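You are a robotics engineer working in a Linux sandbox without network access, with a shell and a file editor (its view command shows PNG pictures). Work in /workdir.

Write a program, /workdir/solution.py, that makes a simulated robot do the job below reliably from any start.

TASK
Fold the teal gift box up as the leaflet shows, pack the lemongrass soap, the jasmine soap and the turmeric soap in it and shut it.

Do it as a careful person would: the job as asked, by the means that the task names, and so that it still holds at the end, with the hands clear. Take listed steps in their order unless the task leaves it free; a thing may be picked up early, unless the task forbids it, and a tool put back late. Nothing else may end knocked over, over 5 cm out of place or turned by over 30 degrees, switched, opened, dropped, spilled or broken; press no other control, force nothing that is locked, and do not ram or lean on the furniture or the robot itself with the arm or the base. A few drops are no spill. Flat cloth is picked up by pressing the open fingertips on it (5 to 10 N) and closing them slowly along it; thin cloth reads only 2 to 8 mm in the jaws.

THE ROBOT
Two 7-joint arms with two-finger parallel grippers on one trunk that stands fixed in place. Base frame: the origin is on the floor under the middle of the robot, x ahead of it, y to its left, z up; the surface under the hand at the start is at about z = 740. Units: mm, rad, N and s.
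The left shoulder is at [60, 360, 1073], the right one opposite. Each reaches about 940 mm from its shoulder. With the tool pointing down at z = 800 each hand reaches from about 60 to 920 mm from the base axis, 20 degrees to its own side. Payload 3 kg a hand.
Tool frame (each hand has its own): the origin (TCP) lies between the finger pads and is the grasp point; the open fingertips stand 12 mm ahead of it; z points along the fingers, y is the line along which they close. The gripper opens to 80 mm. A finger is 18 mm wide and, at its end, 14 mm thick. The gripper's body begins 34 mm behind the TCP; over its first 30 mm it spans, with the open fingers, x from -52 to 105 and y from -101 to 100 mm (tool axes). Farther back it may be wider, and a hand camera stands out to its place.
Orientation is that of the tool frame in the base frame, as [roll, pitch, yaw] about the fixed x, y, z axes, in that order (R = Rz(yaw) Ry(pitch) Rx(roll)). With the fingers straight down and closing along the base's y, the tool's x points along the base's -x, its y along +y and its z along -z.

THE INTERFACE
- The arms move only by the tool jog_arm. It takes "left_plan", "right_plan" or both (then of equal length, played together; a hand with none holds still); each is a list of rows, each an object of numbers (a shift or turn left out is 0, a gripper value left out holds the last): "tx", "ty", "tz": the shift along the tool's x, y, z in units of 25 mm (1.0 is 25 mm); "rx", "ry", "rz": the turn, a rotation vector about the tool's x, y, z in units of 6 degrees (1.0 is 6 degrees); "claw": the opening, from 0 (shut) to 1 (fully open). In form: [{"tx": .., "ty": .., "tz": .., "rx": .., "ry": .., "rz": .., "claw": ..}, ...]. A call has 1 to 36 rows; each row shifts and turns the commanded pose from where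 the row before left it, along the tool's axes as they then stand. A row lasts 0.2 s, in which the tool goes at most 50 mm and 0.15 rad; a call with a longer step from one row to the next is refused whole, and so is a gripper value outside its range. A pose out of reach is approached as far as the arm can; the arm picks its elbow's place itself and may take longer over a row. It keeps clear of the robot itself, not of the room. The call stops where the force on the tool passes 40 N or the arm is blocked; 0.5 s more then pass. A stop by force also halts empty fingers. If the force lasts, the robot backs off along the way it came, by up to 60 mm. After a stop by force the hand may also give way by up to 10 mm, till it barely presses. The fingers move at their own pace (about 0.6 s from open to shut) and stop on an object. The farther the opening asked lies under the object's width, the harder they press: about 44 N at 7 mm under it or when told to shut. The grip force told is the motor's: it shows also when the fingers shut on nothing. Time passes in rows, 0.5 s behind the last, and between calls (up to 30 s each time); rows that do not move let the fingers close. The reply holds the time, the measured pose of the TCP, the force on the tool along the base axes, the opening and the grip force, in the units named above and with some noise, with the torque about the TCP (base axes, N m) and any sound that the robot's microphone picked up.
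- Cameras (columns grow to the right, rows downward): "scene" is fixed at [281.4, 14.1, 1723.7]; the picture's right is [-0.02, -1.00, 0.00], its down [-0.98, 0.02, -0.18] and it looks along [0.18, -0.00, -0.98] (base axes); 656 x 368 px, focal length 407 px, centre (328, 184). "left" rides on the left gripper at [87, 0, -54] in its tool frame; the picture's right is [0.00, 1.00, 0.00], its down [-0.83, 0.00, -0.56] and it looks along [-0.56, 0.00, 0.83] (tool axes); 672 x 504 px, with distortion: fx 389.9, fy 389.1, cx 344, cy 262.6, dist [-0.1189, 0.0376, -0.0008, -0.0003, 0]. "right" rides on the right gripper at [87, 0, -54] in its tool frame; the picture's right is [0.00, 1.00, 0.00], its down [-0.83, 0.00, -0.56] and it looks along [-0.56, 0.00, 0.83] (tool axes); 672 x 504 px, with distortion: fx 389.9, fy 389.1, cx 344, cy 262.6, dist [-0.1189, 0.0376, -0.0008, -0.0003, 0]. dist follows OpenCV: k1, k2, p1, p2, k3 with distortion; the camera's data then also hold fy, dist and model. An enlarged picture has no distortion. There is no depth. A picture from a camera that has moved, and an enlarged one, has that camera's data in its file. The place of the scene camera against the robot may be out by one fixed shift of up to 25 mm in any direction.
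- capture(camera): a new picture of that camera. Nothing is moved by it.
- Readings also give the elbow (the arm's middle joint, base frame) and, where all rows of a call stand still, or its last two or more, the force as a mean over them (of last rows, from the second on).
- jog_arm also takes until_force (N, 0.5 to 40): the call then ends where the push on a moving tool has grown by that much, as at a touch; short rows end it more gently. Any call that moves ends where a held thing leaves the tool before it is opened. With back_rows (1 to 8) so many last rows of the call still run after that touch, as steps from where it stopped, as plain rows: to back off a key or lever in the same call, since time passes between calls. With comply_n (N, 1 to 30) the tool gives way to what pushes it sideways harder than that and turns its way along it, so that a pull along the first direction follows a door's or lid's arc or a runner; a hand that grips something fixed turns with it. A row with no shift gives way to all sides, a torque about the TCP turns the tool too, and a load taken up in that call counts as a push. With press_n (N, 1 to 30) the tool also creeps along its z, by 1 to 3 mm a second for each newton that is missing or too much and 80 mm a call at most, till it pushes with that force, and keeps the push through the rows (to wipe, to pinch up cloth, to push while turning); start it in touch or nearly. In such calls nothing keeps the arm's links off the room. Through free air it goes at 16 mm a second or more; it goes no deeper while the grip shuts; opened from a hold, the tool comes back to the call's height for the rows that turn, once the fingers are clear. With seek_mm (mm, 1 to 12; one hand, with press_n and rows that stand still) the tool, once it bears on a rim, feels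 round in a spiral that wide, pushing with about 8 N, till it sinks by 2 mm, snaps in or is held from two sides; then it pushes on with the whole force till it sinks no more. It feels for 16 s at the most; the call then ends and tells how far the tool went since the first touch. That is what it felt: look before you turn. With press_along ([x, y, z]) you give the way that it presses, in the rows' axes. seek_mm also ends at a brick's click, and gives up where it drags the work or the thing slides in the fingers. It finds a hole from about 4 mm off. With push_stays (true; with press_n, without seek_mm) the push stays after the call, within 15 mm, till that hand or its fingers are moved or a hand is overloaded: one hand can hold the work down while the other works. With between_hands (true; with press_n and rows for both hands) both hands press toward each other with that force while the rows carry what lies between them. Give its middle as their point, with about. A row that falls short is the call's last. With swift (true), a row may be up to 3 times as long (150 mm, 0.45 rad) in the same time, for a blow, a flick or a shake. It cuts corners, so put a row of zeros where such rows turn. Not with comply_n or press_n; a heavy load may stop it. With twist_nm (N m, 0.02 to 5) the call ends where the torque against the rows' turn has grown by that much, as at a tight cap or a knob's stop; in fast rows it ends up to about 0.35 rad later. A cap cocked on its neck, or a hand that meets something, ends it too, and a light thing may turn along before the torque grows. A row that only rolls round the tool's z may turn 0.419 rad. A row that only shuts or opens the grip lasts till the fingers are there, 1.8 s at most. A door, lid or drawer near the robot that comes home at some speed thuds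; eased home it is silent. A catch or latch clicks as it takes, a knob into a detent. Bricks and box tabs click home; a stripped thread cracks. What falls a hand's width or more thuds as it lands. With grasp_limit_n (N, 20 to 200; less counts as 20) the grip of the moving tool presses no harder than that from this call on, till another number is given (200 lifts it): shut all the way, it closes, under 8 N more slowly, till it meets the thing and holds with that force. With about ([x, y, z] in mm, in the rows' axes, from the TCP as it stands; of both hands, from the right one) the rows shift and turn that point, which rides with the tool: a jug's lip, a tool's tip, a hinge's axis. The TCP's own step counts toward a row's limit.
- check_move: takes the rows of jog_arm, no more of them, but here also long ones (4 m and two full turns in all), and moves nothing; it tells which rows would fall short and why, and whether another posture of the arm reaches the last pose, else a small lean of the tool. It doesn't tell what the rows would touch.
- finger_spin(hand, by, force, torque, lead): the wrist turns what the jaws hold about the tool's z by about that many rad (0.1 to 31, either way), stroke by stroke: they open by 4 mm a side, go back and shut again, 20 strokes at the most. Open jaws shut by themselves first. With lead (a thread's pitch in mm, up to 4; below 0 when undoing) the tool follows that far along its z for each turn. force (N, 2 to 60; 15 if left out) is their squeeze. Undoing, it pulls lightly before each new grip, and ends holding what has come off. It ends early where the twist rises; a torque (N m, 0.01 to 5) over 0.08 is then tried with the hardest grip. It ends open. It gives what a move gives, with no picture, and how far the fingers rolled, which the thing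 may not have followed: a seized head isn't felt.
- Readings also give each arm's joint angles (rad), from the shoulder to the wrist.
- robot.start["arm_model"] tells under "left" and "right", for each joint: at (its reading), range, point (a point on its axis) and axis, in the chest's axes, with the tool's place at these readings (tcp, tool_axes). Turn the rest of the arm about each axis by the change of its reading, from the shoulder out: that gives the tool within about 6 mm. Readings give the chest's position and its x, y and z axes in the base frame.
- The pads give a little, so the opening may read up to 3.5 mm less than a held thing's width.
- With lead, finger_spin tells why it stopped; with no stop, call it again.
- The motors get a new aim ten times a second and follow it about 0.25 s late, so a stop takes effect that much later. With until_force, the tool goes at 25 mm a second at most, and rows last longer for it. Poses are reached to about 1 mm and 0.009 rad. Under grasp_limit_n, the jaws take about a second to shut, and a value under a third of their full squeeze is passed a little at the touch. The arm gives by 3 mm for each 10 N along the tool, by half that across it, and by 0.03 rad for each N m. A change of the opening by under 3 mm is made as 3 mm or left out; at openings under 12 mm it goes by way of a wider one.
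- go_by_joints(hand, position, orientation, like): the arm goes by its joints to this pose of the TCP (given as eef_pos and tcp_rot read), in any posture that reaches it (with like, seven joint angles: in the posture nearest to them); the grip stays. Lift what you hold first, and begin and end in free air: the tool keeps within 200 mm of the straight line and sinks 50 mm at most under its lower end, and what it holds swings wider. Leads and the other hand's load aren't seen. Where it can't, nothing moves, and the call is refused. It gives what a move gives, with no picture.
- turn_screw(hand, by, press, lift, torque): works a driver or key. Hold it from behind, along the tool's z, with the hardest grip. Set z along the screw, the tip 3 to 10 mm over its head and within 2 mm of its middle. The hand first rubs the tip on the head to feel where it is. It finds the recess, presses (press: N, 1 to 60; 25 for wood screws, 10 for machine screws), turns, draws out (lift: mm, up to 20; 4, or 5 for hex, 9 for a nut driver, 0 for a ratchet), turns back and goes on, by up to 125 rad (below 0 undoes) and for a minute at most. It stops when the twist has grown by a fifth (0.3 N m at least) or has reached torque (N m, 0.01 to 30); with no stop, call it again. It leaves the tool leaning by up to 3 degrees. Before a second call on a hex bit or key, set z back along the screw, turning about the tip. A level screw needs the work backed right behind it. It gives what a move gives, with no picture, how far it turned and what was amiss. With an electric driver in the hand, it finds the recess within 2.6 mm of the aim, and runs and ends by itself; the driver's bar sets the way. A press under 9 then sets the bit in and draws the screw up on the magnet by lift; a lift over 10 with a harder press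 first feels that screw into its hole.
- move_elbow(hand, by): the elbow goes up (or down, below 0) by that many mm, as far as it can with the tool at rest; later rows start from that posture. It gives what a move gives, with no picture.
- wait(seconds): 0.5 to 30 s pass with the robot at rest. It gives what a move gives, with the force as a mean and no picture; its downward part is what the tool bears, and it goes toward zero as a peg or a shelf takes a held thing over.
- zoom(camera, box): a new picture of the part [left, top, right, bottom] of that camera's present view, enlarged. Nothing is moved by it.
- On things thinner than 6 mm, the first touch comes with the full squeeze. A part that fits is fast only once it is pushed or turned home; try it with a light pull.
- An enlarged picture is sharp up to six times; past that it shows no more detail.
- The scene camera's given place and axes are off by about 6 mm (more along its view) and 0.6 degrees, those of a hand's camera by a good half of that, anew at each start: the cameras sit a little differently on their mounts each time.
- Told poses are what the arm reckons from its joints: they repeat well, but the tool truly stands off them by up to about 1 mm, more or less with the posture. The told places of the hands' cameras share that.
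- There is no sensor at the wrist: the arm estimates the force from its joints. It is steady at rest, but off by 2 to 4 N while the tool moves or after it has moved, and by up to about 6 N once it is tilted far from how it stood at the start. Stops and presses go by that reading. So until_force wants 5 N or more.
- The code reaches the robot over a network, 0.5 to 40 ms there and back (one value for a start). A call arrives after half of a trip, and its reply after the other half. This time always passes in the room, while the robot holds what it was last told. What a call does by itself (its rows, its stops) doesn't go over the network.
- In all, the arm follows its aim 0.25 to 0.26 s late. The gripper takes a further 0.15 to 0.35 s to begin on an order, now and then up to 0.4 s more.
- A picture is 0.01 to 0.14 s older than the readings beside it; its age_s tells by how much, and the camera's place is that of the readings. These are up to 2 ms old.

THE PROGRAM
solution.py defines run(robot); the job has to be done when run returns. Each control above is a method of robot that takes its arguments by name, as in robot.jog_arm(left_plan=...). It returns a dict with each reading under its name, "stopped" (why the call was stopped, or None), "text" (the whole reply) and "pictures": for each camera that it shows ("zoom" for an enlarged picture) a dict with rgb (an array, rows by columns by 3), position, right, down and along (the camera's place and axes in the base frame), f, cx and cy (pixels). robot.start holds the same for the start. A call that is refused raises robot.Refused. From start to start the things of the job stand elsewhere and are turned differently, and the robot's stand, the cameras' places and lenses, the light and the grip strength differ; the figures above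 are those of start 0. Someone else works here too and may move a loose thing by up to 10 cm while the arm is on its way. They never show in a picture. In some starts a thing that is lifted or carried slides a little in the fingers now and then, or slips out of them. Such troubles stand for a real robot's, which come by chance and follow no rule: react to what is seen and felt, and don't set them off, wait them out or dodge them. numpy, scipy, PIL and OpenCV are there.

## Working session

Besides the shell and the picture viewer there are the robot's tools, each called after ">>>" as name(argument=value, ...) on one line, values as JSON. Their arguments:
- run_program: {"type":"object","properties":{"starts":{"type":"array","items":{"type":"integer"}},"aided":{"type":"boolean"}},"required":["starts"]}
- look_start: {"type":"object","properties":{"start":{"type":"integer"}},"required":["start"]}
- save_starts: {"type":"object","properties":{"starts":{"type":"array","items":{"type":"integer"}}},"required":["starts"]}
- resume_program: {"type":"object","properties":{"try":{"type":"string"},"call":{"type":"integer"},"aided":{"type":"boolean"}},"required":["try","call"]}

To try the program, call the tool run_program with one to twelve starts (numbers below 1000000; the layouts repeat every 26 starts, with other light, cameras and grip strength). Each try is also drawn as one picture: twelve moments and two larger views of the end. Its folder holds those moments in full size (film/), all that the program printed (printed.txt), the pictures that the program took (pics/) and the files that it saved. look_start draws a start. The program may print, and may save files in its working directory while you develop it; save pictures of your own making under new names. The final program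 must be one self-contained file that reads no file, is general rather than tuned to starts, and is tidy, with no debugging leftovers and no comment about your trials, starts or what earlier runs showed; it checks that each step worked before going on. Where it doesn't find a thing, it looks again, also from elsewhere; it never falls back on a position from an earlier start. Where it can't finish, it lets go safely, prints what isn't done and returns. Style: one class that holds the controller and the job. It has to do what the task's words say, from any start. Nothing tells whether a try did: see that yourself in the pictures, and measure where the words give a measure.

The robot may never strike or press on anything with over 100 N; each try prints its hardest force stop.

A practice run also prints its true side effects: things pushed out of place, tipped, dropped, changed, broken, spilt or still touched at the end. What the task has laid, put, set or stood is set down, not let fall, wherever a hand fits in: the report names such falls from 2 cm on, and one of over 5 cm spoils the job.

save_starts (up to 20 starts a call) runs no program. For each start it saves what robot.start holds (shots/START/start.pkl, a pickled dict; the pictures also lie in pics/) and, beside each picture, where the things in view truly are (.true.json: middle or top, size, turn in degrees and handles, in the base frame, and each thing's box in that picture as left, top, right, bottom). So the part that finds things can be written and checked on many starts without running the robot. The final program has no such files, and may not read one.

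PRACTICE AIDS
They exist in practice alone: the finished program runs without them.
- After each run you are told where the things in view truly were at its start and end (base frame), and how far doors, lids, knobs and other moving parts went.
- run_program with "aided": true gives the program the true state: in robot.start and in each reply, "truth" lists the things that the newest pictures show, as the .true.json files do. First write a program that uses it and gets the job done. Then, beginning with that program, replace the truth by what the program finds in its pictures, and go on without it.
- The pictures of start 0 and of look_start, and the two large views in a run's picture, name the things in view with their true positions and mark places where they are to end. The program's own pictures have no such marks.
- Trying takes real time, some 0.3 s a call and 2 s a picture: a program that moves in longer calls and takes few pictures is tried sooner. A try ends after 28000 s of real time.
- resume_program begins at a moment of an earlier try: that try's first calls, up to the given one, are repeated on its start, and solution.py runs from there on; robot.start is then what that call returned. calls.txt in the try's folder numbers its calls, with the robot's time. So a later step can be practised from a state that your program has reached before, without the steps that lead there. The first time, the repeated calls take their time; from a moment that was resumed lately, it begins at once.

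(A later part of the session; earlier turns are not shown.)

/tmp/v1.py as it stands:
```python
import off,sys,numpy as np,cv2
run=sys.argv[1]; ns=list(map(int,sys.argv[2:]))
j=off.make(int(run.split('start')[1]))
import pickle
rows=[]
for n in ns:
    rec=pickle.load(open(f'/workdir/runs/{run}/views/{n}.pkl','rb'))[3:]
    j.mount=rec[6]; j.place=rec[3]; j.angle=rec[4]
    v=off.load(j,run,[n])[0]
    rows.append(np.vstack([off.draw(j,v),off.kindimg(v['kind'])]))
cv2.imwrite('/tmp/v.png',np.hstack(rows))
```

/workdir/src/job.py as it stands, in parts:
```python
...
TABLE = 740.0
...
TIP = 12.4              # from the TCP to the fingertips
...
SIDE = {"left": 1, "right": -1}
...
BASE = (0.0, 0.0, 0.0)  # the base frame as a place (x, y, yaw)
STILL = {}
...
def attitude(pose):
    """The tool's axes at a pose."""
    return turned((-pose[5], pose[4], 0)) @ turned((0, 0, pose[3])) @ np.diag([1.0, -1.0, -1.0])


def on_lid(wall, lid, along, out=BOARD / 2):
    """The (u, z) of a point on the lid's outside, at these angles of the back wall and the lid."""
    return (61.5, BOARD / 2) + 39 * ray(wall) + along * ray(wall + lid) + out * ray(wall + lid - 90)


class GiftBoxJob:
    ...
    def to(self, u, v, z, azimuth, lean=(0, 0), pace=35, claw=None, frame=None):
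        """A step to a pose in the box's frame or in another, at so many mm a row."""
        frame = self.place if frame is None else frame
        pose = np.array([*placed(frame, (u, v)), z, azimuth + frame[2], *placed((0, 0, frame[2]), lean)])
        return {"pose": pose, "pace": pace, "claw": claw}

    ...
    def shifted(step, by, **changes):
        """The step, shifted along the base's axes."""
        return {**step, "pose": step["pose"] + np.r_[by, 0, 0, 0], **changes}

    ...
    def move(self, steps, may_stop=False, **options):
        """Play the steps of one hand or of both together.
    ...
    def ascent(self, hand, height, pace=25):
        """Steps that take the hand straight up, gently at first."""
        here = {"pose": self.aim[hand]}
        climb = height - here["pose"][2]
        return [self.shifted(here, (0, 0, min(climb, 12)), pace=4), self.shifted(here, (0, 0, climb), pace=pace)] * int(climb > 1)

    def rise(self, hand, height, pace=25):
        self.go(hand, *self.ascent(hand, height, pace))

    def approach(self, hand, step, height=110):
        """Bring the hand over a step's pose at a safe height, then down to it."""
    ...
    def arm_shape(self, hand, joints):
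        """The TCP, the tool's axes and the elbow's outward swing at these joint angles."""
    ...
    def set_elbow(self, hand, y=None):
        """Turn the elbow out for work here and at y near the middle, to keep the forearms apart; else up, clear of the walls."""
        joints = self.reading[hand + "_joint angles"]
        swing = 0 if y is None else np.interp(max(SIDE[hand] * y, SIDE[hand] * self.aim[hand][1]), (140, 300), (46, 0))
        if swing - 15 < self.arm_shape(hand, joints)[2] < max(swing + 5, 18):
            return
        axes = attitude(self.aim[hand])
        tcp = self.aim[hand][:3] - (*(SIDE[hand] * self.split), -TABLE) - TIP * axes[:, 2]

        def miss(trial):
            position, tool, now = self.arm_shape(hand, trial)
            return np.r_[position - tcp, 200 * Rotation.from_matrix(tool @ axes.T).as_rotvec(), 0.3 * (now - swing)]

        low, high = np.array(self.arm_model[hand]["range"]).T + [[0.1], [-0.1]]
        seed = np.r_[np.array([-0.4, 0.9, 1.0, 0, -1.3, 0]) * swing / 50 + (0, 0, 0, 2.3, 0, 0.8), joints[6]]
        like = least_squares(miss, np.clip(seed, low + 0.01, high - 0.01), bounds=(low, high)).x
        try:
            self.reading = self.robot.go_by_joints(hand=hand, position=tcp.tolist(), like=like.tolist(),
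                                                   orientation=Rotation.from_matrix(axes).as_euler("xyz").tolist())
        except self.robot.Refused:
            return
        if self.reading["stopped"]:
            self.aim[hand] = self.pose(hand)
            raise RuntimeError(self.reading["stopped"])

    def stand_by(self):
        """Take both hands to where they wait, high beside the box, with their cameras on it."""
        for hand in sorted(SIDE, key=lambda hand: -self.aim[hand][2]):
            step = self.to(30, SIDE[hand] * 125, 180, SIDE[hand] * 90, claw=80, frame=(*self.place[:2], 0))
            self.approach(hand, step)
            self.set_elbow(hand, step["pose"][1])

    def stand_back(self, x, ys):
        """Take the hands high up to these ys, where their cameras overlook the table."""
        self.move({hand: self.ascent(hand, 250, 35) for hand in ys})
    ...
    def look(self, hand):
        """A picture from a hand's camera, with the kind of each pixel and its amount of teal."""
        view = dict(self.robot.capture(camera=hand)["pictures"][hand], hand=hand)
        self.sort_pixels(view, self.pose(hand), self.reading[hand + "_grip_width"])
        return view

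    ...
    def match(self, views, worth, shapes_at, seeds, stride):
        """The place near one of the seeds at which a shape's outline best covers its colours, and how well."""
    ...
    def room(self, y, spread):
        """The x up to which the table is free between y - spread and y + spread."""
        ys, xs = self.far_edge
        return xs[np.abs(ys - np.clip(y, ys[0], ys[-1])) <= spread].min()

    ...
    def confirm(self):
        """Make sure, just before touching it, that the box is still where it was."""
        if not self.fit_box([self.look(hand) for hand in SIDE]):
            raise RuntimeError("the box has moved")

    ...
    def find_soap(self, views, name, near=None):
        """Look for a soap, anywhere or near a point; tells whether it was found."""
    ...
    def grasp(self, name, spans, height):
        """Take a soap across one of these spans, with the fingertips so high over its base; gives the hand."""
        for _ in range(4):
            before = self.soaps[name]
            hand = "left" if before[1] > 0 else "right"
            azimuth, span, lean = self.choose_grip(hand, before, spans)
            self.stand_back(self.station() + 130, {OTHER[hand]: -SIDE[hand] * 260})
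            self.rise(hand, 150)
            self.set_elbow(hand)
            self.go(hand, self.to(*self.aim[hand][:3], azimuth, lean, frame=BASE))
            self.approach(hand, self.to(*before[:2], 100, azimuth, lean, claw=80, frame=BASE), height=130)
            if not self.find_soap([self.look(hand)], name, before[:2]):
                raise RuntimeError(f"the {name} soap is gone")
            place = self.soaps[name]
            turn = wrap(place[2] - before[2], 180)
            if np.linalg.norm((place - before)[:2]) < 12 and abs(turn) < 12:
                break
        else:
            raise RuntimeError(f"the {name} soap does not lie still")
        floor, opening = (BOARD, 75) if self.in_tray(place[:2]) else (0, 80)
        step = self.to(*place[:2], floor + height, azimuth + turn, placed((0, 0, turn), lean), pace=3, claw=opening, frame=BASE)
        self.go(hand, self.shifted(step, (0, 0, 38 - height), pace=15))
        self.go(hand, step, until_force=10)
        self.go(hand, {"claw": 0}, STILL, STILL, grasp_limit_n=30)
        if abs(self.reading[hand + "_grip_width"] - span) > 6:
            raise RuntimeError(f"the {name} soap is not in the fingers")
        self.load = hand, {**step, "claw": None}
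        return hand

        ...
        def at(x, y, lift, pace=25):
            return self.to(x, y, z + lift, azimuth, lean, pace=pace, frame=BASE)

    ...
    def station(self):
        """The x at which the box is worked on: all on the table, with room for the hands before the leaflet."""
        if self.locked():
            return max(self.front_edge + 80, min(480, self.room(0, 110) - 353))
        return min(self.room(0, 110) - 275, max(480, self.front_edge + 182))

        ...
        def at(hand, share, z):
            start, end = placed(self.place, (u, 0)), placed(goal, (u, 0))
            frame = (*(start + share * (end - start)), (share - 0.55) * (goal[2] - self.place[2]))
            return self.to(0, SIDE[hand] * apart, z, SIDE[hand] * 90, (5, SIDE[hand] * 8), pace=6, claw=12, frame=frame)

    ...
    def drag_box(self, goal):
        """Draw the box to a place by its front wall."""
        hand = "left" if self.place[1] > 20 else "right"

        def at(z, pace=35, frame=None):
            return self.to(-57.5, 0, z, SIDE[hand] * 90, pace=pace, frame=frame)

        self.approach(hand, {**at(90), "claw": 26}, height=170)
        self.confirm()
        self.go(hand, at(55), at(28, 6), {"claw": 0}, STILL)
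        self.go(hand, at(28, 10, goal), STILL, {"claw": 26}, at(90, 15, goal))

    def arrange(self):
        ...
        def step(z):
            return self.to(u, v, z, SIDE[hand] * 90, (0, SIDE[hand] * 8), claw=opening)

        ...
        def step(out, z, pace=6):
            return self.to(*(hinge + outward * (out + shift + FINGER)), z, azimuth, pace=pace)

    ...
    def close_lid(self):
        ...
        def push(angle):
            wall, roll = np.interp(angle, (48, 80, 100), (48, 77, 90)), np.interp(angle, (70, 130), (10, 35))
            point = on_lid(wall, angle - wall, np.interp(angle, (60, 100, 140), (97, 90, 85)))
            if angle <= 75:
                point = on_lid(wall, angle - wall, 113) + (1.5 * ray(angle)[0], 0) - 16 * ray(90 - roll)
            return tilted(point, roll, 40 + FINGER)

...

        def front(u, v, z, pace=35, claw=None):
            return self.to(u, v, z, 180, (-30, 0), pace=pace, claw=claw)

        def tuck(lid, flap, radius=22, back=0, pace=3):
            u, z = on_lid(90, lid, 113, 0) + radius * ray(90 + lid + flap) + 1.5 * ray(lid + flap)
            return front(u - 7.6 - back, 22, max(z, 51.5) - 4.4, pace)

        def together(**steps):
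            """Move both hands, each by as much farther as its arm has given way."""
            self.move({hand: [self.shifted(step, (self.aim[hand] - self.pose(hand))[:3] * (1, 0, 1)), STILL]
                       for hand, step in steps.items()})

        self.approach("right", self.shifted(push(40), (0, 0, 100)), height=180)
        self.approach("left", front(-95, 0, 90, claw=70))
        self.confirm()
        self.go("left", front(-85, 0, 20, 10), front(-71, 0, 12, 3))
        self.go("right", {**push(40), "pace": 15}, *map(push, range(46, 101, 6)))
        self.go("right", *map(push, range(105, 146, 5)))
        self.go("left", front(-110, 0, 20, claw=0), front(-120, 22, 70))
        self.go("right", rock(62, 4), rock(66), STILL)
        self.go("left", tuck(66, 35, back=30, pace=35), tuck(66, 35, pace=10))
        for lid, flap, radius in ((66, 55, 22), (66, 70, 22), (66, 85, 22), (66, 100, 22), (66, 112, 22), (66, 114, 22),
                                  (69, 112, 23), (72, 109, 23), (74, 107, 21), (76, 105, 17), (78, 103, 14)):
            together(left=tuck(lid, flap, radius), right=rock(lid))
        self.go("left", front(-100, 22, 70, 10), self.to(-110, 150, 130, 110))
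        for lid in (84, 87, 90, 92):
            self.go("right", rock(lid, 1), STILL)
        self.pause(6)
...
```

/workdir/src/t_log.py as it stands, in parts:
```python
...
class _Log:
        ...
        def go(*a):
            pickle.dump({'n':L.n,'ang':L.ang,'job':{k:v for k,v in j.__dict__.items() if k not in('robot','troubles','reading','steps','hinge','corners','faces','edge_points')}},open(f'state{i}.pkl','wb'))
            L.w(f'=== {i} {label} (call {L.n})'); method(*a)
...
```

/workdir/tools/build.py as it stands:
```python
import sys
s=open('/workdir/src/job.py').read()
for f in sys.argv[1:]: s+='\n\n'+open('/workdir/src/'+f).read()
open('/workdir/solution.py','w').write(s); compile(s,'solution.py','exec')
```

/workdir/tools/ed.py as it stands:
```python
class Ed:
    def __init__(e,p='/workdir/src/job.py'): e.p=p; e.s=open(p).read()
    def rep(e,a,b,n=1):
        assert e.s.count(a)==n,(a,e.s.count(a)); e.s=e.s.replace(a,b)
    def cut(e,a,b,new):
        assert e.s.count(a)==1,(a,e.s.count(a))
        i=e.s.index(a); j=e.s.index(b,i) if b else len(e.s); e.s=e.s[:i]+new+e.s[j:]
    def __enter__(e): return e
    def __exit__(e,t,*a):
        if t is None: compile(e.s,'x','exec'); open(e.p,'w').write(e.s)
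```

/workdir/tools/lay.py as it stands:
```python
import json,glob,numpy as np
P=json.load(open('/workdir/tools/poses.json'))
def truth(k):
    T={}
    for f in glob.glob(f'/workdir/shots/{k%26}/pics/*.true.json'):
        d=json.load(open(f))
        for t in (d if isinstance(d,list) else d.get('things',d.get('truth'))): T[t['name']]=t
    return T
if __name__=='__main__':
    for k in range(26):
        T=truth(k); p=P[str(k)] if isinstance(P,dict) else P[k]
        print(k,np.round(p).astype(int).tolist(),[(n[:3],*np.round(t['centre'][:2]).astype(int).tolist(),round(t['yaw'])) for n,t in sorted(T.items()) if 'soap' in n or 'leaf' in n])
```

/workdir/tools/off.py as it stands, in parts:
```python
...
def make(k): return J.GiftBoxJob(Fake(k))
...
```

```bash
cd /workdir; sed -n 209,219p runs/067_start5/log.txt | cut -c1-220; sed -n 66,78p runs/067_start24/log.txt | cut -c1-240; sed -n 461,484p runs/067_start24/log.txt | cut -c1-200;  sed -n 23,34p runs/067_start6/log.txt | cut -c1-200
```

```text
224 501s approach:223<hold:912 R[-0.6 -64.2 110.8]a-90 F[-0 -0 0] w50/0 s45y485 err[0.3 0.4 -0.1] 
225 502s approach:228<hold:912 R[0.3 -64.1 75.6]a-90 F[-0 1 -0] w50/0 s45y472 err[0.3 0.4 -0.1] 
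   fit [226, 227] True [(170, 187), (113, 120)] [398.1 0.7 -0.1] err[-0.3 0.8 -0.1] sp[-0.3 -0.1] LBE88/86
228 508s land:235<hold:914 R[1.0 -63.7 3.6]a-90 F[0 -3 14] w50/0 s45y449 err[-0.3 0.8 -0.1] 
229 511s approach:223<fold_ear:981 L[-97.8 95.8 81.4]a-0 F[-1 1 1] w36/0 s52y509 err[-0.3 0.6 -0.1] 
230 512s approach:228<fold_ear:981 L[-97.6 95.9 21.4]a-0 F[-1 1 2] w36/0 s52y486 err[-0.3 0.6 -0.1] 
231 518s fold_ear:982<crease:1065 L[-25.9 73.5 21.3]a146 F[-2 3 3] w2/37 s50y462 err[-0.6 0.9 -0.0] LFE146 LS90
232 524s fold_ear:983<crease:1065 L[-25.9 73.4 21.3]a146 F[-2 2 2] w2/37 s50y462 R[1.4 -63.9 3.7]a-90 F[0 -2 14] w50/0 s45y449 err[-0.6 0.9 -0.0] 
233 527s fold_ear:984<crease:1065 L[-59.9 55.8 22.1]a87 F[-0 1 2] w30/0 s53y455 err[-0.6 1.6 -0.1] LFE86 LS88 !! ['stopped in row 9 (right hand): the force on the tool passed its limit at 40 N (the readings are from afte
234 532s let_go:310<crease:1065 L[-60.5 55.2 180.1]a87 F[-1 0 1] w80/0 s54y508 err[-0.7 1.2 0.1] 
235 537s let_go:310<crease:1065 R[1.1 -64.8 180.1]a-90 F[-0 -0 -2] w80/0 s46y507 err[-0.7 1.2 0.1] 
73 125s rise:218<put:776 R[-125.7 280.4 130.5]a-62 F[-1 2 -2] w80/0 s-2y328 err[-0.3 0.7 0.1] 
74 127s approach:223<stand_by:284 L[-24.5 -126.0 181.5]a90 F[-1 -0 -2] w80/0 s2y309 err[-0.3 0.6 0.1] 
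75 130s set_elbow:272<stand_by:285 L[-24.4 -126.4 179.8]a90 F[-0 1 -0] w80/0 s43y476 R[-126.4 280.4 130.8]a-62 F[-1 2 1] w80/0 s-2y328 err[-0.3 0.6 0.1] 
76 133s approach:223<stand_by:284 R[-35.4 123.6 180.3]a-90 F[-1 1 -0] w80/0 s-0y308 err[-0.3 0.6 0.1] 
77 136s set_elbow:272<stand_by:285 L[-24.6 -126.1 180.0]a90 F[-0 2 -3] w80/0 s43y475 R[-35.8 124.0 179.9]a-90 F[-1 2 1] w80/0 s44y493 err[-0.3 0.6 0.1] 
78 138s slide_box:849<arrange:878 L[97.6 -69.7 170.3]a123 F[-0 3 -0] w80/0 s36y468 R[-2.0 69.1 170.4]a-57 F[-1 3 -0] w80/0 s55y495 err[-0.3 0.6 0.1] 
   fit [79, 80] True [(431, 444), (169, 196)] [501.1 -13.2 177.7] err[0.4 0.3 0.4] sp[0.6 0.3] 
81 140s slide_box:851<arrange:878 L[97.1 -69.4 49.6]a123 F[-1 2 -1] w12/0 s32y414 R[-1.6 69.8 50.0]a-57 F[0 1 -0] w12/0 s54y479 err[0.4 0.3 0.4] 
82 144s land:235<slide_box:853 L[96.8 -69.3 4.4]a123 F[-2 1 13] w11/0 s32y399 err[0.5 0.4 0.3] 
83 148s land:235<slide_box:853 R[-1.6 69.0 4.7]a-57 F[-3 -1 12] w11/0 s54y468 err[0.5 0.4 0.3] 
84 150s slide_box:854<arrange:878 L[79.4 -77.8 5.6]a112 F[-1 0 2] w15/0 s35y416 R[8.9 77.5 5.4]a-71 F[-2 -1 2] w11/0 s52y478 err[5.5 -7.1 10.0]  !! ['stopped in row 6 (left hand): the force on the tool passed its limit at 40 N (the readings
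85 155s let_go:310<settle:898 L[78.8 -79.0 180.0]a112 F[-1 1 -2] w80/0 s37y476 err[10.1 -4.5 10.9] 
86 160s let_go:310<settle:898 R[8.1 76.3 180.9]a-71 F[-1 3 -0] w80/0 s52y505 err[14.6 -1.1 10.2] 
458 1032s stand_back:289<grasp:736 L[27.5 124.3 250.2]a90 F[-0 -0 1] w80/0 s46y523 err[-0.2 -0.7 0.1] 
459 1036s set_elbow:272<stand_back:291 L[27.2 123.9 250.7]a90 F[1 2 0] w80/0 s-0y344 R[33.2 -126.9 179.8]a-90 F[-2 1 1] w80/0 s44y509 err[-0.2 -0.7 0.1] 
460 1038s stand_back:292<grasp:736 L[125.3 262.3 399.9]a90 F[-0 1 0] w80/0 s0y350 err[-0.2 -0.7 0.1] 
461 1042s set_elbow:272<grasp:738 L[125.4 262.3 399.8]a90 F[-0 0 1] w80/0 s0y350 R[33.6 -126.8 179.5]a-90 F[-1 1 -1] w80/0 s-0y321 err[-0.2 -0.7 0.1] 
462 1044s grasp:739<place_soap:1088 R[33.4 -126.1 179.5]a-153 F[0 1 0] w80/0 s-0y321 err[-0.2 -0.7 0.1] 
463 1046s approach:223<grasp:740 R[198.0 -296.8 130.1]a-153 F[-2 2 -0] w80/0 s1y344 err[-0.1 -0.6 -0.0] 
464 1047s approach:228<grasp:740 R[197.9 -296.9 99.6]a-153 F[-1 1 -0] w80/0 s1y343 err[-0.1 -0.6 -0.0] 
   soap turmeric [465] True [616.4 -300.4 117.0] err[0.4 -1.4 0.0] z12
466 1049s grasp:751<place_soap:1088 R[196.8 -297.0 38.0]a-153 F[-0 0 2] w80/0 s1y340 err[-0.1 -0.6 -0.0] 
467 1051s grasp:752<place_soap:1088 R[197.1 -297.3 23.2]a-153 F[-1 2 1] w80/0 s1y338 err[-0.1 -0.6 -0.0]  !! ["stopped in row 8 (right hand): the force on the tool changed by as much as was asked; the
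468 1053s let_go:310<pack:1114 L[124.9 262.7 420.1]a90 F[0 0 -0] w80/0 s0y350 err[-0.1 -0.6 -0.0] 
469 1058s let_go:310<pack:1114 R[197.7 -298.0 179.4]a-153 F[-1 2 -1] w80/0 s1y347 err[-0.1 -0.6 -0.0] 
   LET GO
470 1060s approach:223<stand_by:284 L[26.9 125.5 180.9]a90 F[1 -1 1] w80/0 s-0y323 err[-0.2 -0.7 0.2] 
471 1063s set_elbow:272<stand_by:285 L[27.1 126.1 179.9]a90 F[1 -1 -0] w80/0 s44y510 R[197.7 -297.8 179.4]a-153 F[1 1 -0] w80/0 s1y347 err[-0.2 -0.7 0.2] 
472 1066s approach:223<stand_by:284 R[31.9 -125.7 181.9]a-89 F[-0 1 2] w80/0 s-1y321 err[-0.2 -0.6 0.2] 
473 1069s set_elbow:272<stand_by:285 L[27.3 125.6 179.8]a90 F[1 -0 1] w80/0 s44y510 R[32.8 -123.7 179.7]a-90 F[-2 2 -0] w80/0 s45y509 err[-0.2 -0.6 0.2] 
   fit [474, 475] True [(121, 128), (350, 356)] [426.3 0.6 -1.3] err[-0.0 -0.7 0.2] sp[0.8 0.6] LBE83/86 WT79/87 FL49/52 BW46/45
   soap lemongrass [474, 475] True [429.5 49.6 179.1] err[-0.5 -0.4 0.1] z15
   soap jasmine [474, 475] True [428.9 -1.7 178.9] err[-0.1 -0.7 -0.1] z15
   soap turmeric [474, 475] False 
476 1071s stand_back:289<overview:558 L[26.7 125.5 250.0]a90 F[1 1 0] w80/0 s46y523 R[33.2 -124.3 249.9]a-90 F[-1 1 1] w80/0 s46y523 err[-0.0 -0.7 0.2] 
477 1075s set_elbow:272<stand_back:291 L[26.6 124.6 250.7]a90 F[-1 1 -2] w80/0 s-0y346 R[32.8 -124.3 249.6]a-90 F[-1 1 -1] w80/0 s46y522 err[-0.0 -0.7 0.2] 
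478 1079s set_elbow:272<stand_back:291 L[26.7 124.9 250.2]a90 F[-2 0 0] w80/0 s-0y346 R[33.6 -124.2 249.8]a-90 F[-0 3 1] w80/0 s-0y344 err[-0.0 -0.7 0.2] 
   fit [29, 30, 32, 33] True [(902, 917), (602, 610)] [445.7 113.6 -47.3] err[0.1 -0.4 0.0] sp[-0.3 -0.5] 
   soap lemongrass [29, 30, 32, 33] True [294.6 346.5 174.5] err[-1.4 -0.5 -0.5] z12
   soap jasmine [29, 30, 32, 33] True [399.8 323.3 29.6] err[-1.2 0.3 1.6] z12
   soap turmeric [29, 30, 32, 33] False 
34 52s stand_back:292<overview:558 L[-206.2 170.3 399.5]a90 F[0 1 -2] w80/0 s13y431 R[353.0 -346.0 399.3]a-90 F[1 -1 -2] w80/0 s19y456 err[0.1 -0.4 -0.0] 
37 54s set_elbow:272<stand_back:291 L[-205.9 169.8 400.1]a90 F[0 0 -0] w80/0 s13y431 R[352.0 -346.5 399.7]a-90 F[1 -0 -1] w80/0 s0y371 err[0.1 -0.4 -0.0] 
38 56s stand_back:292<overview:558 L[-73.8 46.7 400.6]a90 F[-1 2 1] w80/0 s1y390 R[219.1 -224.1 400.0]a-90 F[1 -2 -2] w80/0 s-8y354 err[0.1 -0.5 0.1] 
   table edge 192.0 room 700.0 700.0 700.0
   fit [35, 36, 39, 40] True [(973, 991), (564, 576)] [445.5 113.9 -47.3] err[-0.3 -0.4 0.0] sp[-0.2 -0.4] 
   soap lemongrass [35, 36, 39, 40] True [295.2 346.8 -4.6] err[-0.8 -0.2 0.4] z12
   soap jasmine [35, 36, 39, 40] True [400.8 323.3 30.0] err[-0.2 0.3 2.0] z12
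   soap turmeric [35, 36, 39, 40] True [407.9 -227.4 71.2] err[0.9 -0.4 1.2] z12
```

```bash
cd /workdir; awk '/=== 14/{p=1} /=== 15/{p=0} p' runs/067_start5/log.txt | cut -c1-200 | tail -22; grep -n "soap turmeric" runs/067_start24/log.txt | cut -c1-150; ./py /tmp/v1.py 067_start6 29 30 32 33
```

```text
462 1086s grasp:739<place_soap:1088 R[33.1 -125.1 180.1]a-109 F[-1 -0 1] w80/0 s-1y362 err[0.3 0.2 0.1] 
463 1088s approach:223<grasp:740 R[178.7 -295.4 129.6]a-108 F[-1 0 1] w80/0 s-0y345 err[0.3 0.2 0.1] 
464 1090s approach:228<grasp:740 R[178.3 -295.9 99.9]a-108 F[-0 -1 0] w80/0 s-1y334 err[0.3 0.2 0.1] 
   soap turmeric [465] True [490.9 -299.5 162.1] err[-0.1 -0.5 0.1] z12
466 1092s grasp:751<place_soap:1088 R[176.7 -296.7 37.9]a-108 F[-0 -1 1] w80/0 s-3y317 err[0.3 0.2 0.1] 
467 1094s grasp:752<place_soap:1088 R[176.8 -296.5 12.7]a-108 F[0 -0 0] w80/0 s-2y313 err[0.3 0.2 0.1] 
468 1096s grasp:753<place_soap:1088 R[176.8 -296.5 12.8]a-108 F[1 -0 0] w67/30 s-2y314 err[0.3 0.2 0.1] 
469 1099s carry:760<place_soap:1098 R[19.3 -169.9 60.7]a-91 F[1 1 -1] w67/29 s-0y303 err[0.3 0.2 0.1] 
   fit [470, 471] True [(27, 31), (156, 159)] [318.2 1.6 -1.0] err[0.5 1.5 0.0] sp[0.3 -0.2] LBE79/86 RBE81/86 WT75/87 BW46/45
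472 1102s carry:760<place_soap:1100 R[2.9 -55.1 60.7]a-91 F[0 -0 -1] w67/30 s-0y256 err[0.5 1.5 0.0] 
473 1105s lower:765<put:771 R[3.3 -55.0 15.6]a-91 F[-1 -0 0] w67/29 s-0y222 err[0.5 1.5 0.0] 
474 1107s put:773<place_soap:1101 R[3.3 -54.9 15.6]a-91 F[-1 -1 1] w72/0 s-0y222 err[0.5 1.5 0.0] 
475 1110s rise:218<put:775 R[3.3 -54.2 50.1]a-91 F[-0 -1 -2] w72/0 s-0y248 err[0.5 1.5 0.0] 
476 1111s rise:218<put:776 R[2.7 -54.6 130.5]a-91 F[0 0 -1] w72/0 s-0y311 err[0.5 1.5 0.0] 
477 1113s approach:223<stand_by:284 L[28.1 125.8 179.7]a90 F[-1 1 1] w80/0 s-0y366 err[0.5 1.5 0.0] 
478 1117s set_elbow:272<stand_by:285 L[28.1 125.6 180.5]a90 F[-0 -1 1] w80/0 s47y546 R[2.6 -54.3 130.3]a-91 F[1 -0 0] w72/0 s-0y310 err[0.5 1.5 0.0] 
479 1120s approach:223<stand_by:284 R[31.9 -124.7 180.9]a-90 F[-1 -0 -0] w80/0 s1y372 err[0.5 1.2 -0.1] 
480 1124s set_elbow:272<stand_by:285 L[28.1 125.5 180.4]a90 F[-1 1 1] w80/0 s47y545 R[32.0 -124.6 180.0]a-90 F[1 0 -0] w80/0 s46y543 err[14.5 1.3 2.3] BW36
   fit [481, 482] True [(172, 188), (130, 200)] [304.7 0.7 -2.9] err[1.1 -0.3 0.3] sp[0.6 -0.1] LBE79/86 RBE81/85 WT75/87 BW36/36
   soap lemongrass [481, 482] True [309.7 53.3 175.8] err[-0.3 0.3 -0.2] z15
   soap jasmine [481, 482] True [307.2 1.0 -4.1] err[0.2 1.0 -1.1] z15
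   soap turmeric [481, 482] True [304.9 -51.7 176.7] err[0.9 1.3 0.7] z15
25:   soap turmeric [28, 29, 31, 32] True [678.6 -290.4 117.3] err[-0.4 -0.4 0.3] z12
58:   soap turmeric [65] True [678.4 -290.6 117.5] err[-0.6 -0.6 0.5] z12
90:   soap turmeric [91, 92, 94, 95] True [617.5 -300.4 116.9] err[1.5 -1.4 -0.1] z12
303:   soap turmeric [303, 304, 306, 307] True [617.1 -299.9 116.7] err[1.1 -0.9 -0.3] z12
319:   soap turmeric [317, 318, 320, 321] True [617.0 -300.6 116.6] err[1.0 -1.6 -0.4] z12
468:   soap turmeric [465] True [616.4 -300.4 117.0] err[0.4 -1.4 0.0] z12
481:   soap turmeric [474, 475] False 
488:   soap turmeric [480, 481, 483, 484] True [646.9 -343.4 116.1] err[0.9 -0.4 0.1] z12
493:   soap turmeric [489] True [646.2 -343.9 116.2] err[0.2 -0.9 0.2] z12
514:   soap turmeric [511] True [615.2 -340.1 115.2] err[0.2 -1.1 -0.8] z12
532:   soap turmeric [527, 528] True [428.7 -52.6 -0.8] err[0.7 -0.6 0.2] z15
```

View /tmp/v.png

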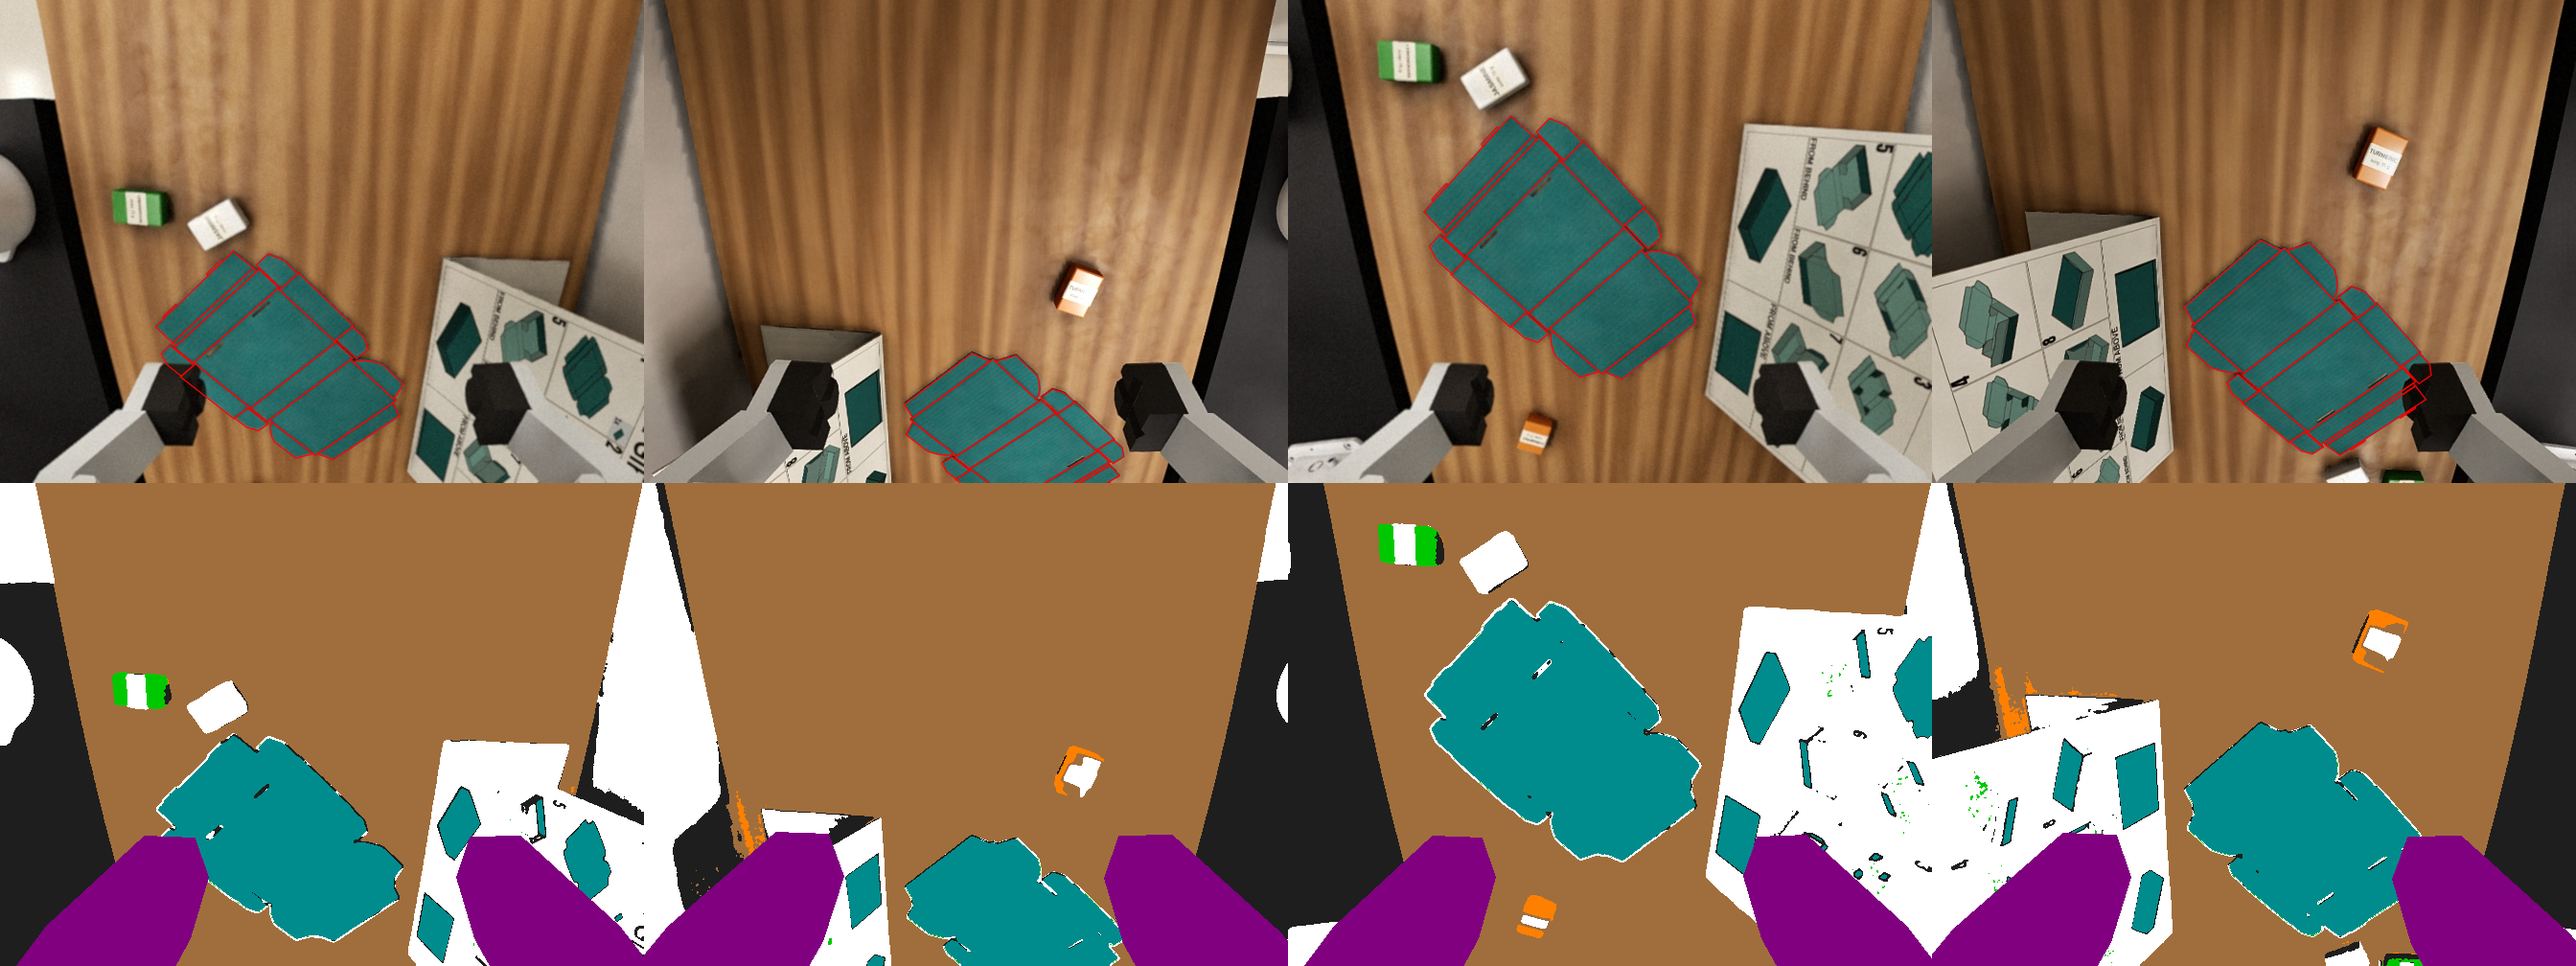

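```bash
cd /workdir; sed -n 478,482p runs/067_start5/calls.txt | cut -c1-420; cat > /tmp/s10.py <<'E'
import off,numpy as np,job as J
from scipy.optimize import least_squares
from scipy.spatial.transform import Rotation
j=off.make(5)
def ik(hand,pose,swing,seed=None):
    axes=J.attitude(pose); tcp=pose[:3]+(0,0,740)-J.TIP*axes[:,2]
    def miss(t):
        p,tool,now=j.arm_shape(hand,t); return np.r_[p-tcp,200*Rotation.from_matrix(tool@axes.T).as_rotvec(),.3*(now-swing)]
    low,high=np.array(j.arm_model[hand]['range']).T+[[.1],[-.1]]
    if seed is None: seed=np.r_[np.array([-0.4,0.9,1.0,0,-1.3,0])*swing/50+(0,0,0,2.3,0,.8),-0.8]
    r=least_squares(miss,np.clip(seed,low+.01,high-.01),bounds=(low,high)); return r.x,r.cost
print(np.degrees(j.arm_model['right']['range']).round())
for x in (350,400,450,510):
  for z in (180,250):
    pose=np.array([x,-125,z,-90,0,0.]); a,c=ik('right',pose,0); b,d=ik('right',pose,46)
    P=[j.arm_shape('right',a+(b-a)*t) for t in np.linspace(0,1,21)]
    dev=np.array([p[0]-P[0][0] for p in P]); tilt=max(np.degrees(np.arccos(-p[1][2,2])) for p in P)
    print(x,z,np.degrees(a).round(),np.degrees(b).round(),round(c+d,2),dev[np.linalg.norm(dev,axis=1).argmax()].round(),round(tilt))
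E
./py /tmp/s10.py
```

```text
478 1117.4 s go_by_joints
479 1119.6 s jog_arm
480 1123.7 s go_by_joints
481 1123.8 s capture
482 1123.9 s capture
[[-164.  164.]
 [ -99.   99.]
 [-164.  164.]
 [   6.  174.]
 [-164.  164.]
 [ -33.  179.]
 [-209.  119.]]/tmp/s10.py:17: RuntimeWarning: invalid value encountered in arccos
  dev=np.array([p[0]-P[0][0] for p in P]); tilt=max(np.degrees(np.arccos(-p[1][2,2])) for p in P)
Traceback (most recent call last):
  File "/tmp/s10.py", line 18, in <module>
    print(x,z,np.degrees(a).round(),np.degrees(b).round(),round(c+d,2),dev[np.linalg.norm(dev,axis=1).argmax()].round(),round(tilt))
                                                                                                                        ~~~~~^^^^^^
ValueError: cannot convert float NaN to integer
```

```bash
cd /workdir; sed -i 's/np.arccos(-p\[1\]\[2,2\])/np.arccos(np.clip(-p[1][2,2],-1,1))/' /tmp/s10.py; ./py /tmp/s10.py; grep -h "set_elbow" runs/067_start*/log.txt | wc -l; ./py - <<'E'
import re
for s in (5,6,22,24):
    L=[l for l in open(f'runs/067_start{s}/log.txt') if re.match(r'\d+ \d+s',l)]
    d=[(int(b.split()[1][:-1])-int(a.split()[1][:-1])) for a,b in zip(L,L[1:]) if 'set_elbow' in b]; print(s,d)
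E
```

```text
[[-164.  164.]
 [ -99.   99.]
 [-164.  164.]
 [   6.  174.]
 [-164.  164.]
 [ -33.  179.]
 [-209.  119.]]
350 180 [ 39. -16.   0. 160.   0.  36. -51.] [-72.  47. 106. 155. -56.  58. -11.] 0.0 [ -88.  -61. -139.] 30
350 250 [ 39. -26.  -0. 156.   0.  50. -51.] [101. -49. -60. 152. -46.  66. -15.] 0.0 [-0. -8. 46.] 4
400 180 [ 35.  -9.   0. 153.   0.  37. -55.] [-68.  46. 100. 148. -56.  58. -15.] 0.0 [ -81.  -40. -132.] 26
400 250 [ 35. -18.   0. 149.   0.  49. -55.] [-75.  47. 113. 145. -47.  66. -20.] 0.0 [ -73.  -37. -166.] 30
450 180 [ 31.  -3.   0. 145.   0.  38. -59.] [-62.  45.  93. 141. -56.  59. -20.] 0.0 [ -72.  -23. -123.] 22
450 250 [ 31. -11.   0. 142.   0.  49. -59.] [-69.  45. 105. 138. -48.  66. -24.] 0.0 [ -64.  -19. -152.] 25
510 180 [ 28.   5.  -0. 135.   0.  40. -62.] [-54.  46.  86. 131. -55.  60. -25.] 0.0 [ -62.   -8. -111.] 18
510 250 [ 28.  -2.   0. 132.   0.  50. -62.] [-60.  44.  96. 128. -48.  67. -28.] 0.0 [ -54.   -3. -133.] 20
198
5 [3, 3, 3, 4, 3, 4, 5, 4, 3, 3, 2, 4, 3, 3, 3, 3, 4, 4, 3, 5, 4, 4, 4, 3, 4, 4, 5, 4, 4, 3, 1, 4, 4, 4, 4, 6, 6, 3, 2, 4, 5, 5, 5, 5, 4, 4, 4, 4, 4, 5, 4, 3, 3, 4, 5, 3, 2, 4, 4, 5, 3, 3, 4, 4, 6, 3, 3, 5, 4]
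6 [2, 3, 3, 3, 3, 3, 3, 3, 4, 4, 4, 1, 1, 4, 5, 4, 4, 1, 4, 4, 4, 5, 4, 5, 4, 5, 5, 4, 3, 6]
22 [4, 2, 4, 4, 3, 3, 4, 4, 4, 3, 1, 1, 4, 3, 4, 4, 1, 4, 4, 4, 3, 5, 4, 5, 4, 4, 4, 4, 4, 2, 3, 3, 3, 4, 5, 3, 4, 4, 4, 5, 3, 3, 4, 4, 2, 3, 3, 5, 5]
24 [3, 3, 4, 4, 3, 3, 3, 5, 3, 3, 3, 4, 3, 3, 3, 3, 3, 3, 4, 3, 3, 3, 1, 1, 4, 3, 3, 4, 2, 4, 4, 4, 3, 3, 4, 4, 4, 4, 4, 3, 3, 4, 4, 4, 4, 4, 3, 3, 3, 4]
```

```bash
cd /workdir; grep -l "move_elbow" runs/*/solution.py | sed 's/runs.//; s/.solution.py//' | tr '\n' ' '; echo; f=$(grep -l "move_elbow" runs/*/solution.py | tail -1); grep -n -B12 -A12 "move_elbow" $f | head -80; ls; ls tools src
```

```text
062_start10 062_start22 062_start25 062_start5 062_start8 
264-        try:
265-            self.reading = self.robot.go_by_joints(hand=hand, position=tcp.tolist(), like=like.tolist(),
266-                                                   orientation=Rotation.from_matrix(axes).as_euler("xyz").tolist())
267-        except self.robot.Refused:
268-            return
269-        if self.reading["stopped"]:
270-            self.aim[hand] = self.pose(hand)
271-            raise RuntimeError(self.reading["stopped"])
272-
273-    def raise_elbow(self, hand):
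274-        """Bring the elbow up, where it meets no wall when the hand goes outwards."""
275-        if self.arm_shape(hand, self.reading[hand + "_joint angles"])[2] > 20:
276:            self.reading = self.robot.move_elbow(hand=hand, by=300)
277-
278-    def stand_by(self, out=130):
279-        """Take both hands to where they wait, high beside the box, with their cameras on it."""
280-        frame = (*self.place[:2], 0)
281-        for hand in sorted(SIDE, key=lambda hand: -self.aim[hand][2]):
282-            self.approach(hand, self.to(30, SIDE[hand] * out, 180, SIDE[hand] * 90, claw=80, frame=frame))
283-            if out < 150:
284-                self.swing_elbow(hand, 50)
285-
286-    def stand_back(self, x, ys):
287-        """Take the hands high up to these ys, where their cameras overlook the table."""
288-        self.move({hand: self.ascent(hand, 250, 35) for hand in ys})
pics
py
runs
shots
solution.py
src
start0
tools
v
src:
job.py
job_v0.py
t_log.py
t_opt.py
t_survey.py
t_x.py

tools:
__pycache__
base0.py
build.py
cal.py
chain.py
dev.py
dry.py
ed.py
edges.py
fittest.py
fk.py
geo.py
lay.py
mont.py
off.py
poses.json
rect.py
soaptest.py
```

```bash
cd /workdir; grep -h -B1 "raise_elbow" runs/062_start*/log.txt | cut -c1-330 | head -12; grep -h -B1 "swing_elbow" runs/062_start8/log.txt | cut -c1-200 | head -6; for s in 5 6 22 24; do awk '/^=== (2|7|9|12|14)/{print} /fold_up:96|fold_ear:98|fold_front:10|fold_back:105/{print}' runs/067_start$s/log.txt | grep -oE "[LR]\[[^]]*\]a-?[0-9]+ F[^s]*s-?[0-9]+y[0-9]+" | sed -E 's/\[.*s(-?[0-9]+)y([0-9]+)/ \1 \2/' | awk '{if(!($1 in lo)||$2<lo[$1])lo[$1]=$2; if($2>hi[$1])hi[$1]=$2; if($3>y[$1])y[$1]=$3} END{for(k in lo) printf "%s swing %d..%d ymax %d; ",k,lo[k],hi[k],y[k]; print ""}'; done
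```

```text
34 54s stand_back:291<overview:549 L[617.4 -122.2 399.8]a90 F[0 -1 1] w80/0 s21y466 R[-129.6 11.7 400.2]a-90 F[0 -0 -2] w80/0 s5y391 err[-0.6 -0.8 -0.4] 
37 55s raise_elbow:276<stand_back:290 L[616.8 -122.2 400.2]a90 F[0 0 1] w80/0 s17y449 R[-129.1 11.9 400.7]a-90 F[1 0 -0] w80/0 s4y391 err[-0.6 -0.8 -0.4] 
--
121 230s stand_back:291<overview:549 L[335.8 261.4 397.3]a90 F[-1 0 0] w80/0 s-32y220 R[-277.0 -190.0 398.3]a-90 F[-0 1 -0] w80/0 s37y533 err[-2.5 -23.9 43.6] 
124 232s raise_elbow:276<stand_back:290 L[335.8 261.7 397.3]a90 F[-1 1 0] w80/0 s-32y220 R[-276.9 -189.8 398.5]a-90 F[-0 -0 -0] w80/0 s11y418 err[-2.5 -23.9 43.6] 
--
   LET GO
136 247s raise_elbow:276<stand_back:290 L[326.5 -31.2 397.2]a90 F[1 2 -0] w80/0 s14y348 R[4.8 -268.2 398.6]a-90 F[0 1 -1] w80/0 s-2y300 err[-2.6 -23.9 43.2] 
--
101 194s stand_back:288<overview:549 L[-1.0 70.7 249.2]a57 F[-0 0 2] w8/0 s4y344 R[96.4 -73.3 249.9]a-123 F[1 0 -2] w8/0 s21y450 err[-4.8 -3.0 0.6] 
102 196s raise_elbow:276<stand_back:290 L[-1.0 70.4 249.0]a57 F[-0 2 2] w8/0 s4y343 R[96.0 -73.7 249.7]a-123 F[0 2 0] w8/0 s9y406 err[-4.8 -3.0 0.6] 
103 199s stand_back:291<overview:549 L[-233.1 266.4 399.1]a90 F[0 2 0] w80/0 s15y427 R[467.8 -30.5 399.4]a-90 F[1 -0 -2] w80/0 s24y463 err[-4.4 -3.0 0.9] 
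148 281s approach:217<stand_by:282 L[28.4 130.3 179.0]a90 F[1 -1 0] w79/0 s-2y304 err[-0.3 0.9 -0.4] 
149 286s swing_elbow:265<stand_by:284 L[30.3 130.2 179.7]a90 F[-1 -1 -2] w79/0 s48y509 R[71.0 -199.9 399.4]a-90 F[-0 -2 0] w79/0 s-13y285 err[-0.3 0.9 -0.4] 
--
151 289s approach:219<stand_by:282 L[30.4 130.1 179.8]a90 F[-1 -1 -2] w79/0 s48y509 R[26.3 -129.2 179.4]a-90 F[-2 -1 -0] w79/0 s9y356 err[-0.3 1.0 -0.4] 
152 290s swing_elbow:265<stand_by:284 L[30.4 129.9 179.8]a90 F[1 -1 -1] w79/0 s48y509 R[26.5 -128.7 180.1]a-90 F[-0 -1 -1] w79/0 s48y509 err[-0.3 1.0 -0.4] 
R swing 21..69 ymax 506; L swing 22..53 ymax 509; 
R swing 23..69 ymax 506; L swing 24..53 ymax 513; 
R swing 23..69 ymax 515; L swing 23..53 ymax 510; 
R swing 27..69 ymax 514; L swing 27..54 ymax 508; 
```

```bash
cd /workdir; ./py - <<'E'
from ed import Ed
with Ed() as e:
    e.rep("""        axes = attitude(self.aim[hand])
        tcp = self.aim[hand][:3] - (*(SIDE[hand] * self.split), -TABLE) - TIP * axes[:, 2]
""","""        self.rise(hand, 270, 35)    # the hand dips and sways on the way
        axes = attitude(self.aim[hand])
        tcp = self.aim[hand][:3] - (*(SIDE[hand] * self.split), -TABLE) - TIP * axes[:, 2]
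""")
    e.rep("""            self.approach(hand, step)
            self.set_elbow(hand, step["pose"][1])
""","""            self.approach(hand, step)
            self.set_elbow(hand, step["pose"][1])
            if self.aim[hand][2] > 181:
                self.go(hand, step)
""")
    e.rep("self.move({hand: self.ascent(hand, 250, 35) for hand in ys})","self.move({hand: self.ascent(hand, 270, 35) for hand in ys})")
    e.rep("""            return max(self.front_edge + 80, min(480, self.room(0, 110) - 353))
""","""            return min(max(345, self.room(0, 110) - 315), max(480, self.front_edge + 80))
""")
    e.rep("""        self.go(hand, at(55), at(28, 6), {"claw": 0}, STILL)
        self.go(hand, at(28, 10, goal), STILL, {"claw": 26}, at(90, 15, goal))
""","""        self.go(hand, at(55), at(28, 6), {"claw": 17}, {"claw": 0}, STILL, at(28, 10, goal), STILL, {"claw": 26}, grasp_limit_n=20)
        self.go(hand, at(90, 15, goal), grasp_limit_n=200)
""")
    e.rep("""        def front(u, v, z, pace=35, claw=None):
            return self.to(u, v, z, 180, (-30, 0), pace=pace, claw=claw)
""","""        def front(u, v, z, pace=35, claw=None, lean=30):
            return self.to(u, v, z, 180, (-lean, 0), pace=pace, claw=claw)
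""")
    e.rep("""        self.approach("right", self.shifted(push(40), (0, 0, 100)), height=180)
        self.approach("left", front(-95, 0, 90, claw=70))
        self.confirm()
        self.go("left", front(-85, 0, 20, 10), front(-71, 0, 12, 3))
        self.go("right", {**push(40), "pace": 15}, *map(push, range(46, 101, 6)))
        self.go("right", *map(push, range(105, 146, 5)))
        self.go("left", front(-110, 0, 20, claw=0), front(-120, 22, 70))
""","""        u, z = on_lid(self.angle["back wall"], self.angle["lid"], 113) - (61.5, 0)
        first = min(np.degrees(np.arctan2(z, u)) - 9, 94)
        self.set_elbow("left")
        self.approach("right", self.shifted(push(first), (0, 0, 110)), height=190)
        self.approach("left", front(-90, 0, 90, claw=70, lean=12))
        self.confirm()
        self.go("left", front(-85, 0, 20, 10), front(-71, 0, 12, 3))
        self.go("right", {**push(first), "pace": 15}, *map(push, np.arange(100, first, -6)[::-1]))
        self.go("right", *map(push, range(105, 146, 5)))
        self.go("left", front(-100, 0, 20, claw=0), front(-100, 22, 70))
""")
    e.rep("""            if not self.find_soap([self.look(hand)], name, before[:2]):
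                raise RuntimeError(f"the {name} soap is gone")
""","""            if not self.find_soap([self.look(hand)], name, before[:2]):
                self.go(hand, self.to(*before[:2], 170, azimuth, lean, frame=BASE))
                if not self.find_soap([self.look(hand)], name, before[:2]):
                    raise RuntimeError(f"the {name} soap is gone")
""")
E
for a in "5 190" "24 400"; do timeout 200 ./py tools/dry.py $a 2>&1 | tail -2 | cut -c1-400; done; ./py tools/build.py t_log.py t_opt.py
```

```text
The box is folded, packed and shut.
3217 331 {'fold_up:966': (4, 'bump/body'), 'fold_up:968': (4, 'body/bump'), 'fold_ear:987': (8, 'body/bump'), 'close_lid:1171': (8, 'body/bump'), 'close_lid:1172': (8, 'bump/body')}
The box is folded, packed and shut.
3040 309 {'fold_up:966': (4, 'bump/body'), 'fold_up:968': (4, 'body/bump'), 'fold_ear:987': (8, 'body/bump'), 'close_lid:1171': (8, 'body/bump'), 'close_lid:1172': (8, 'bump/body')}
```

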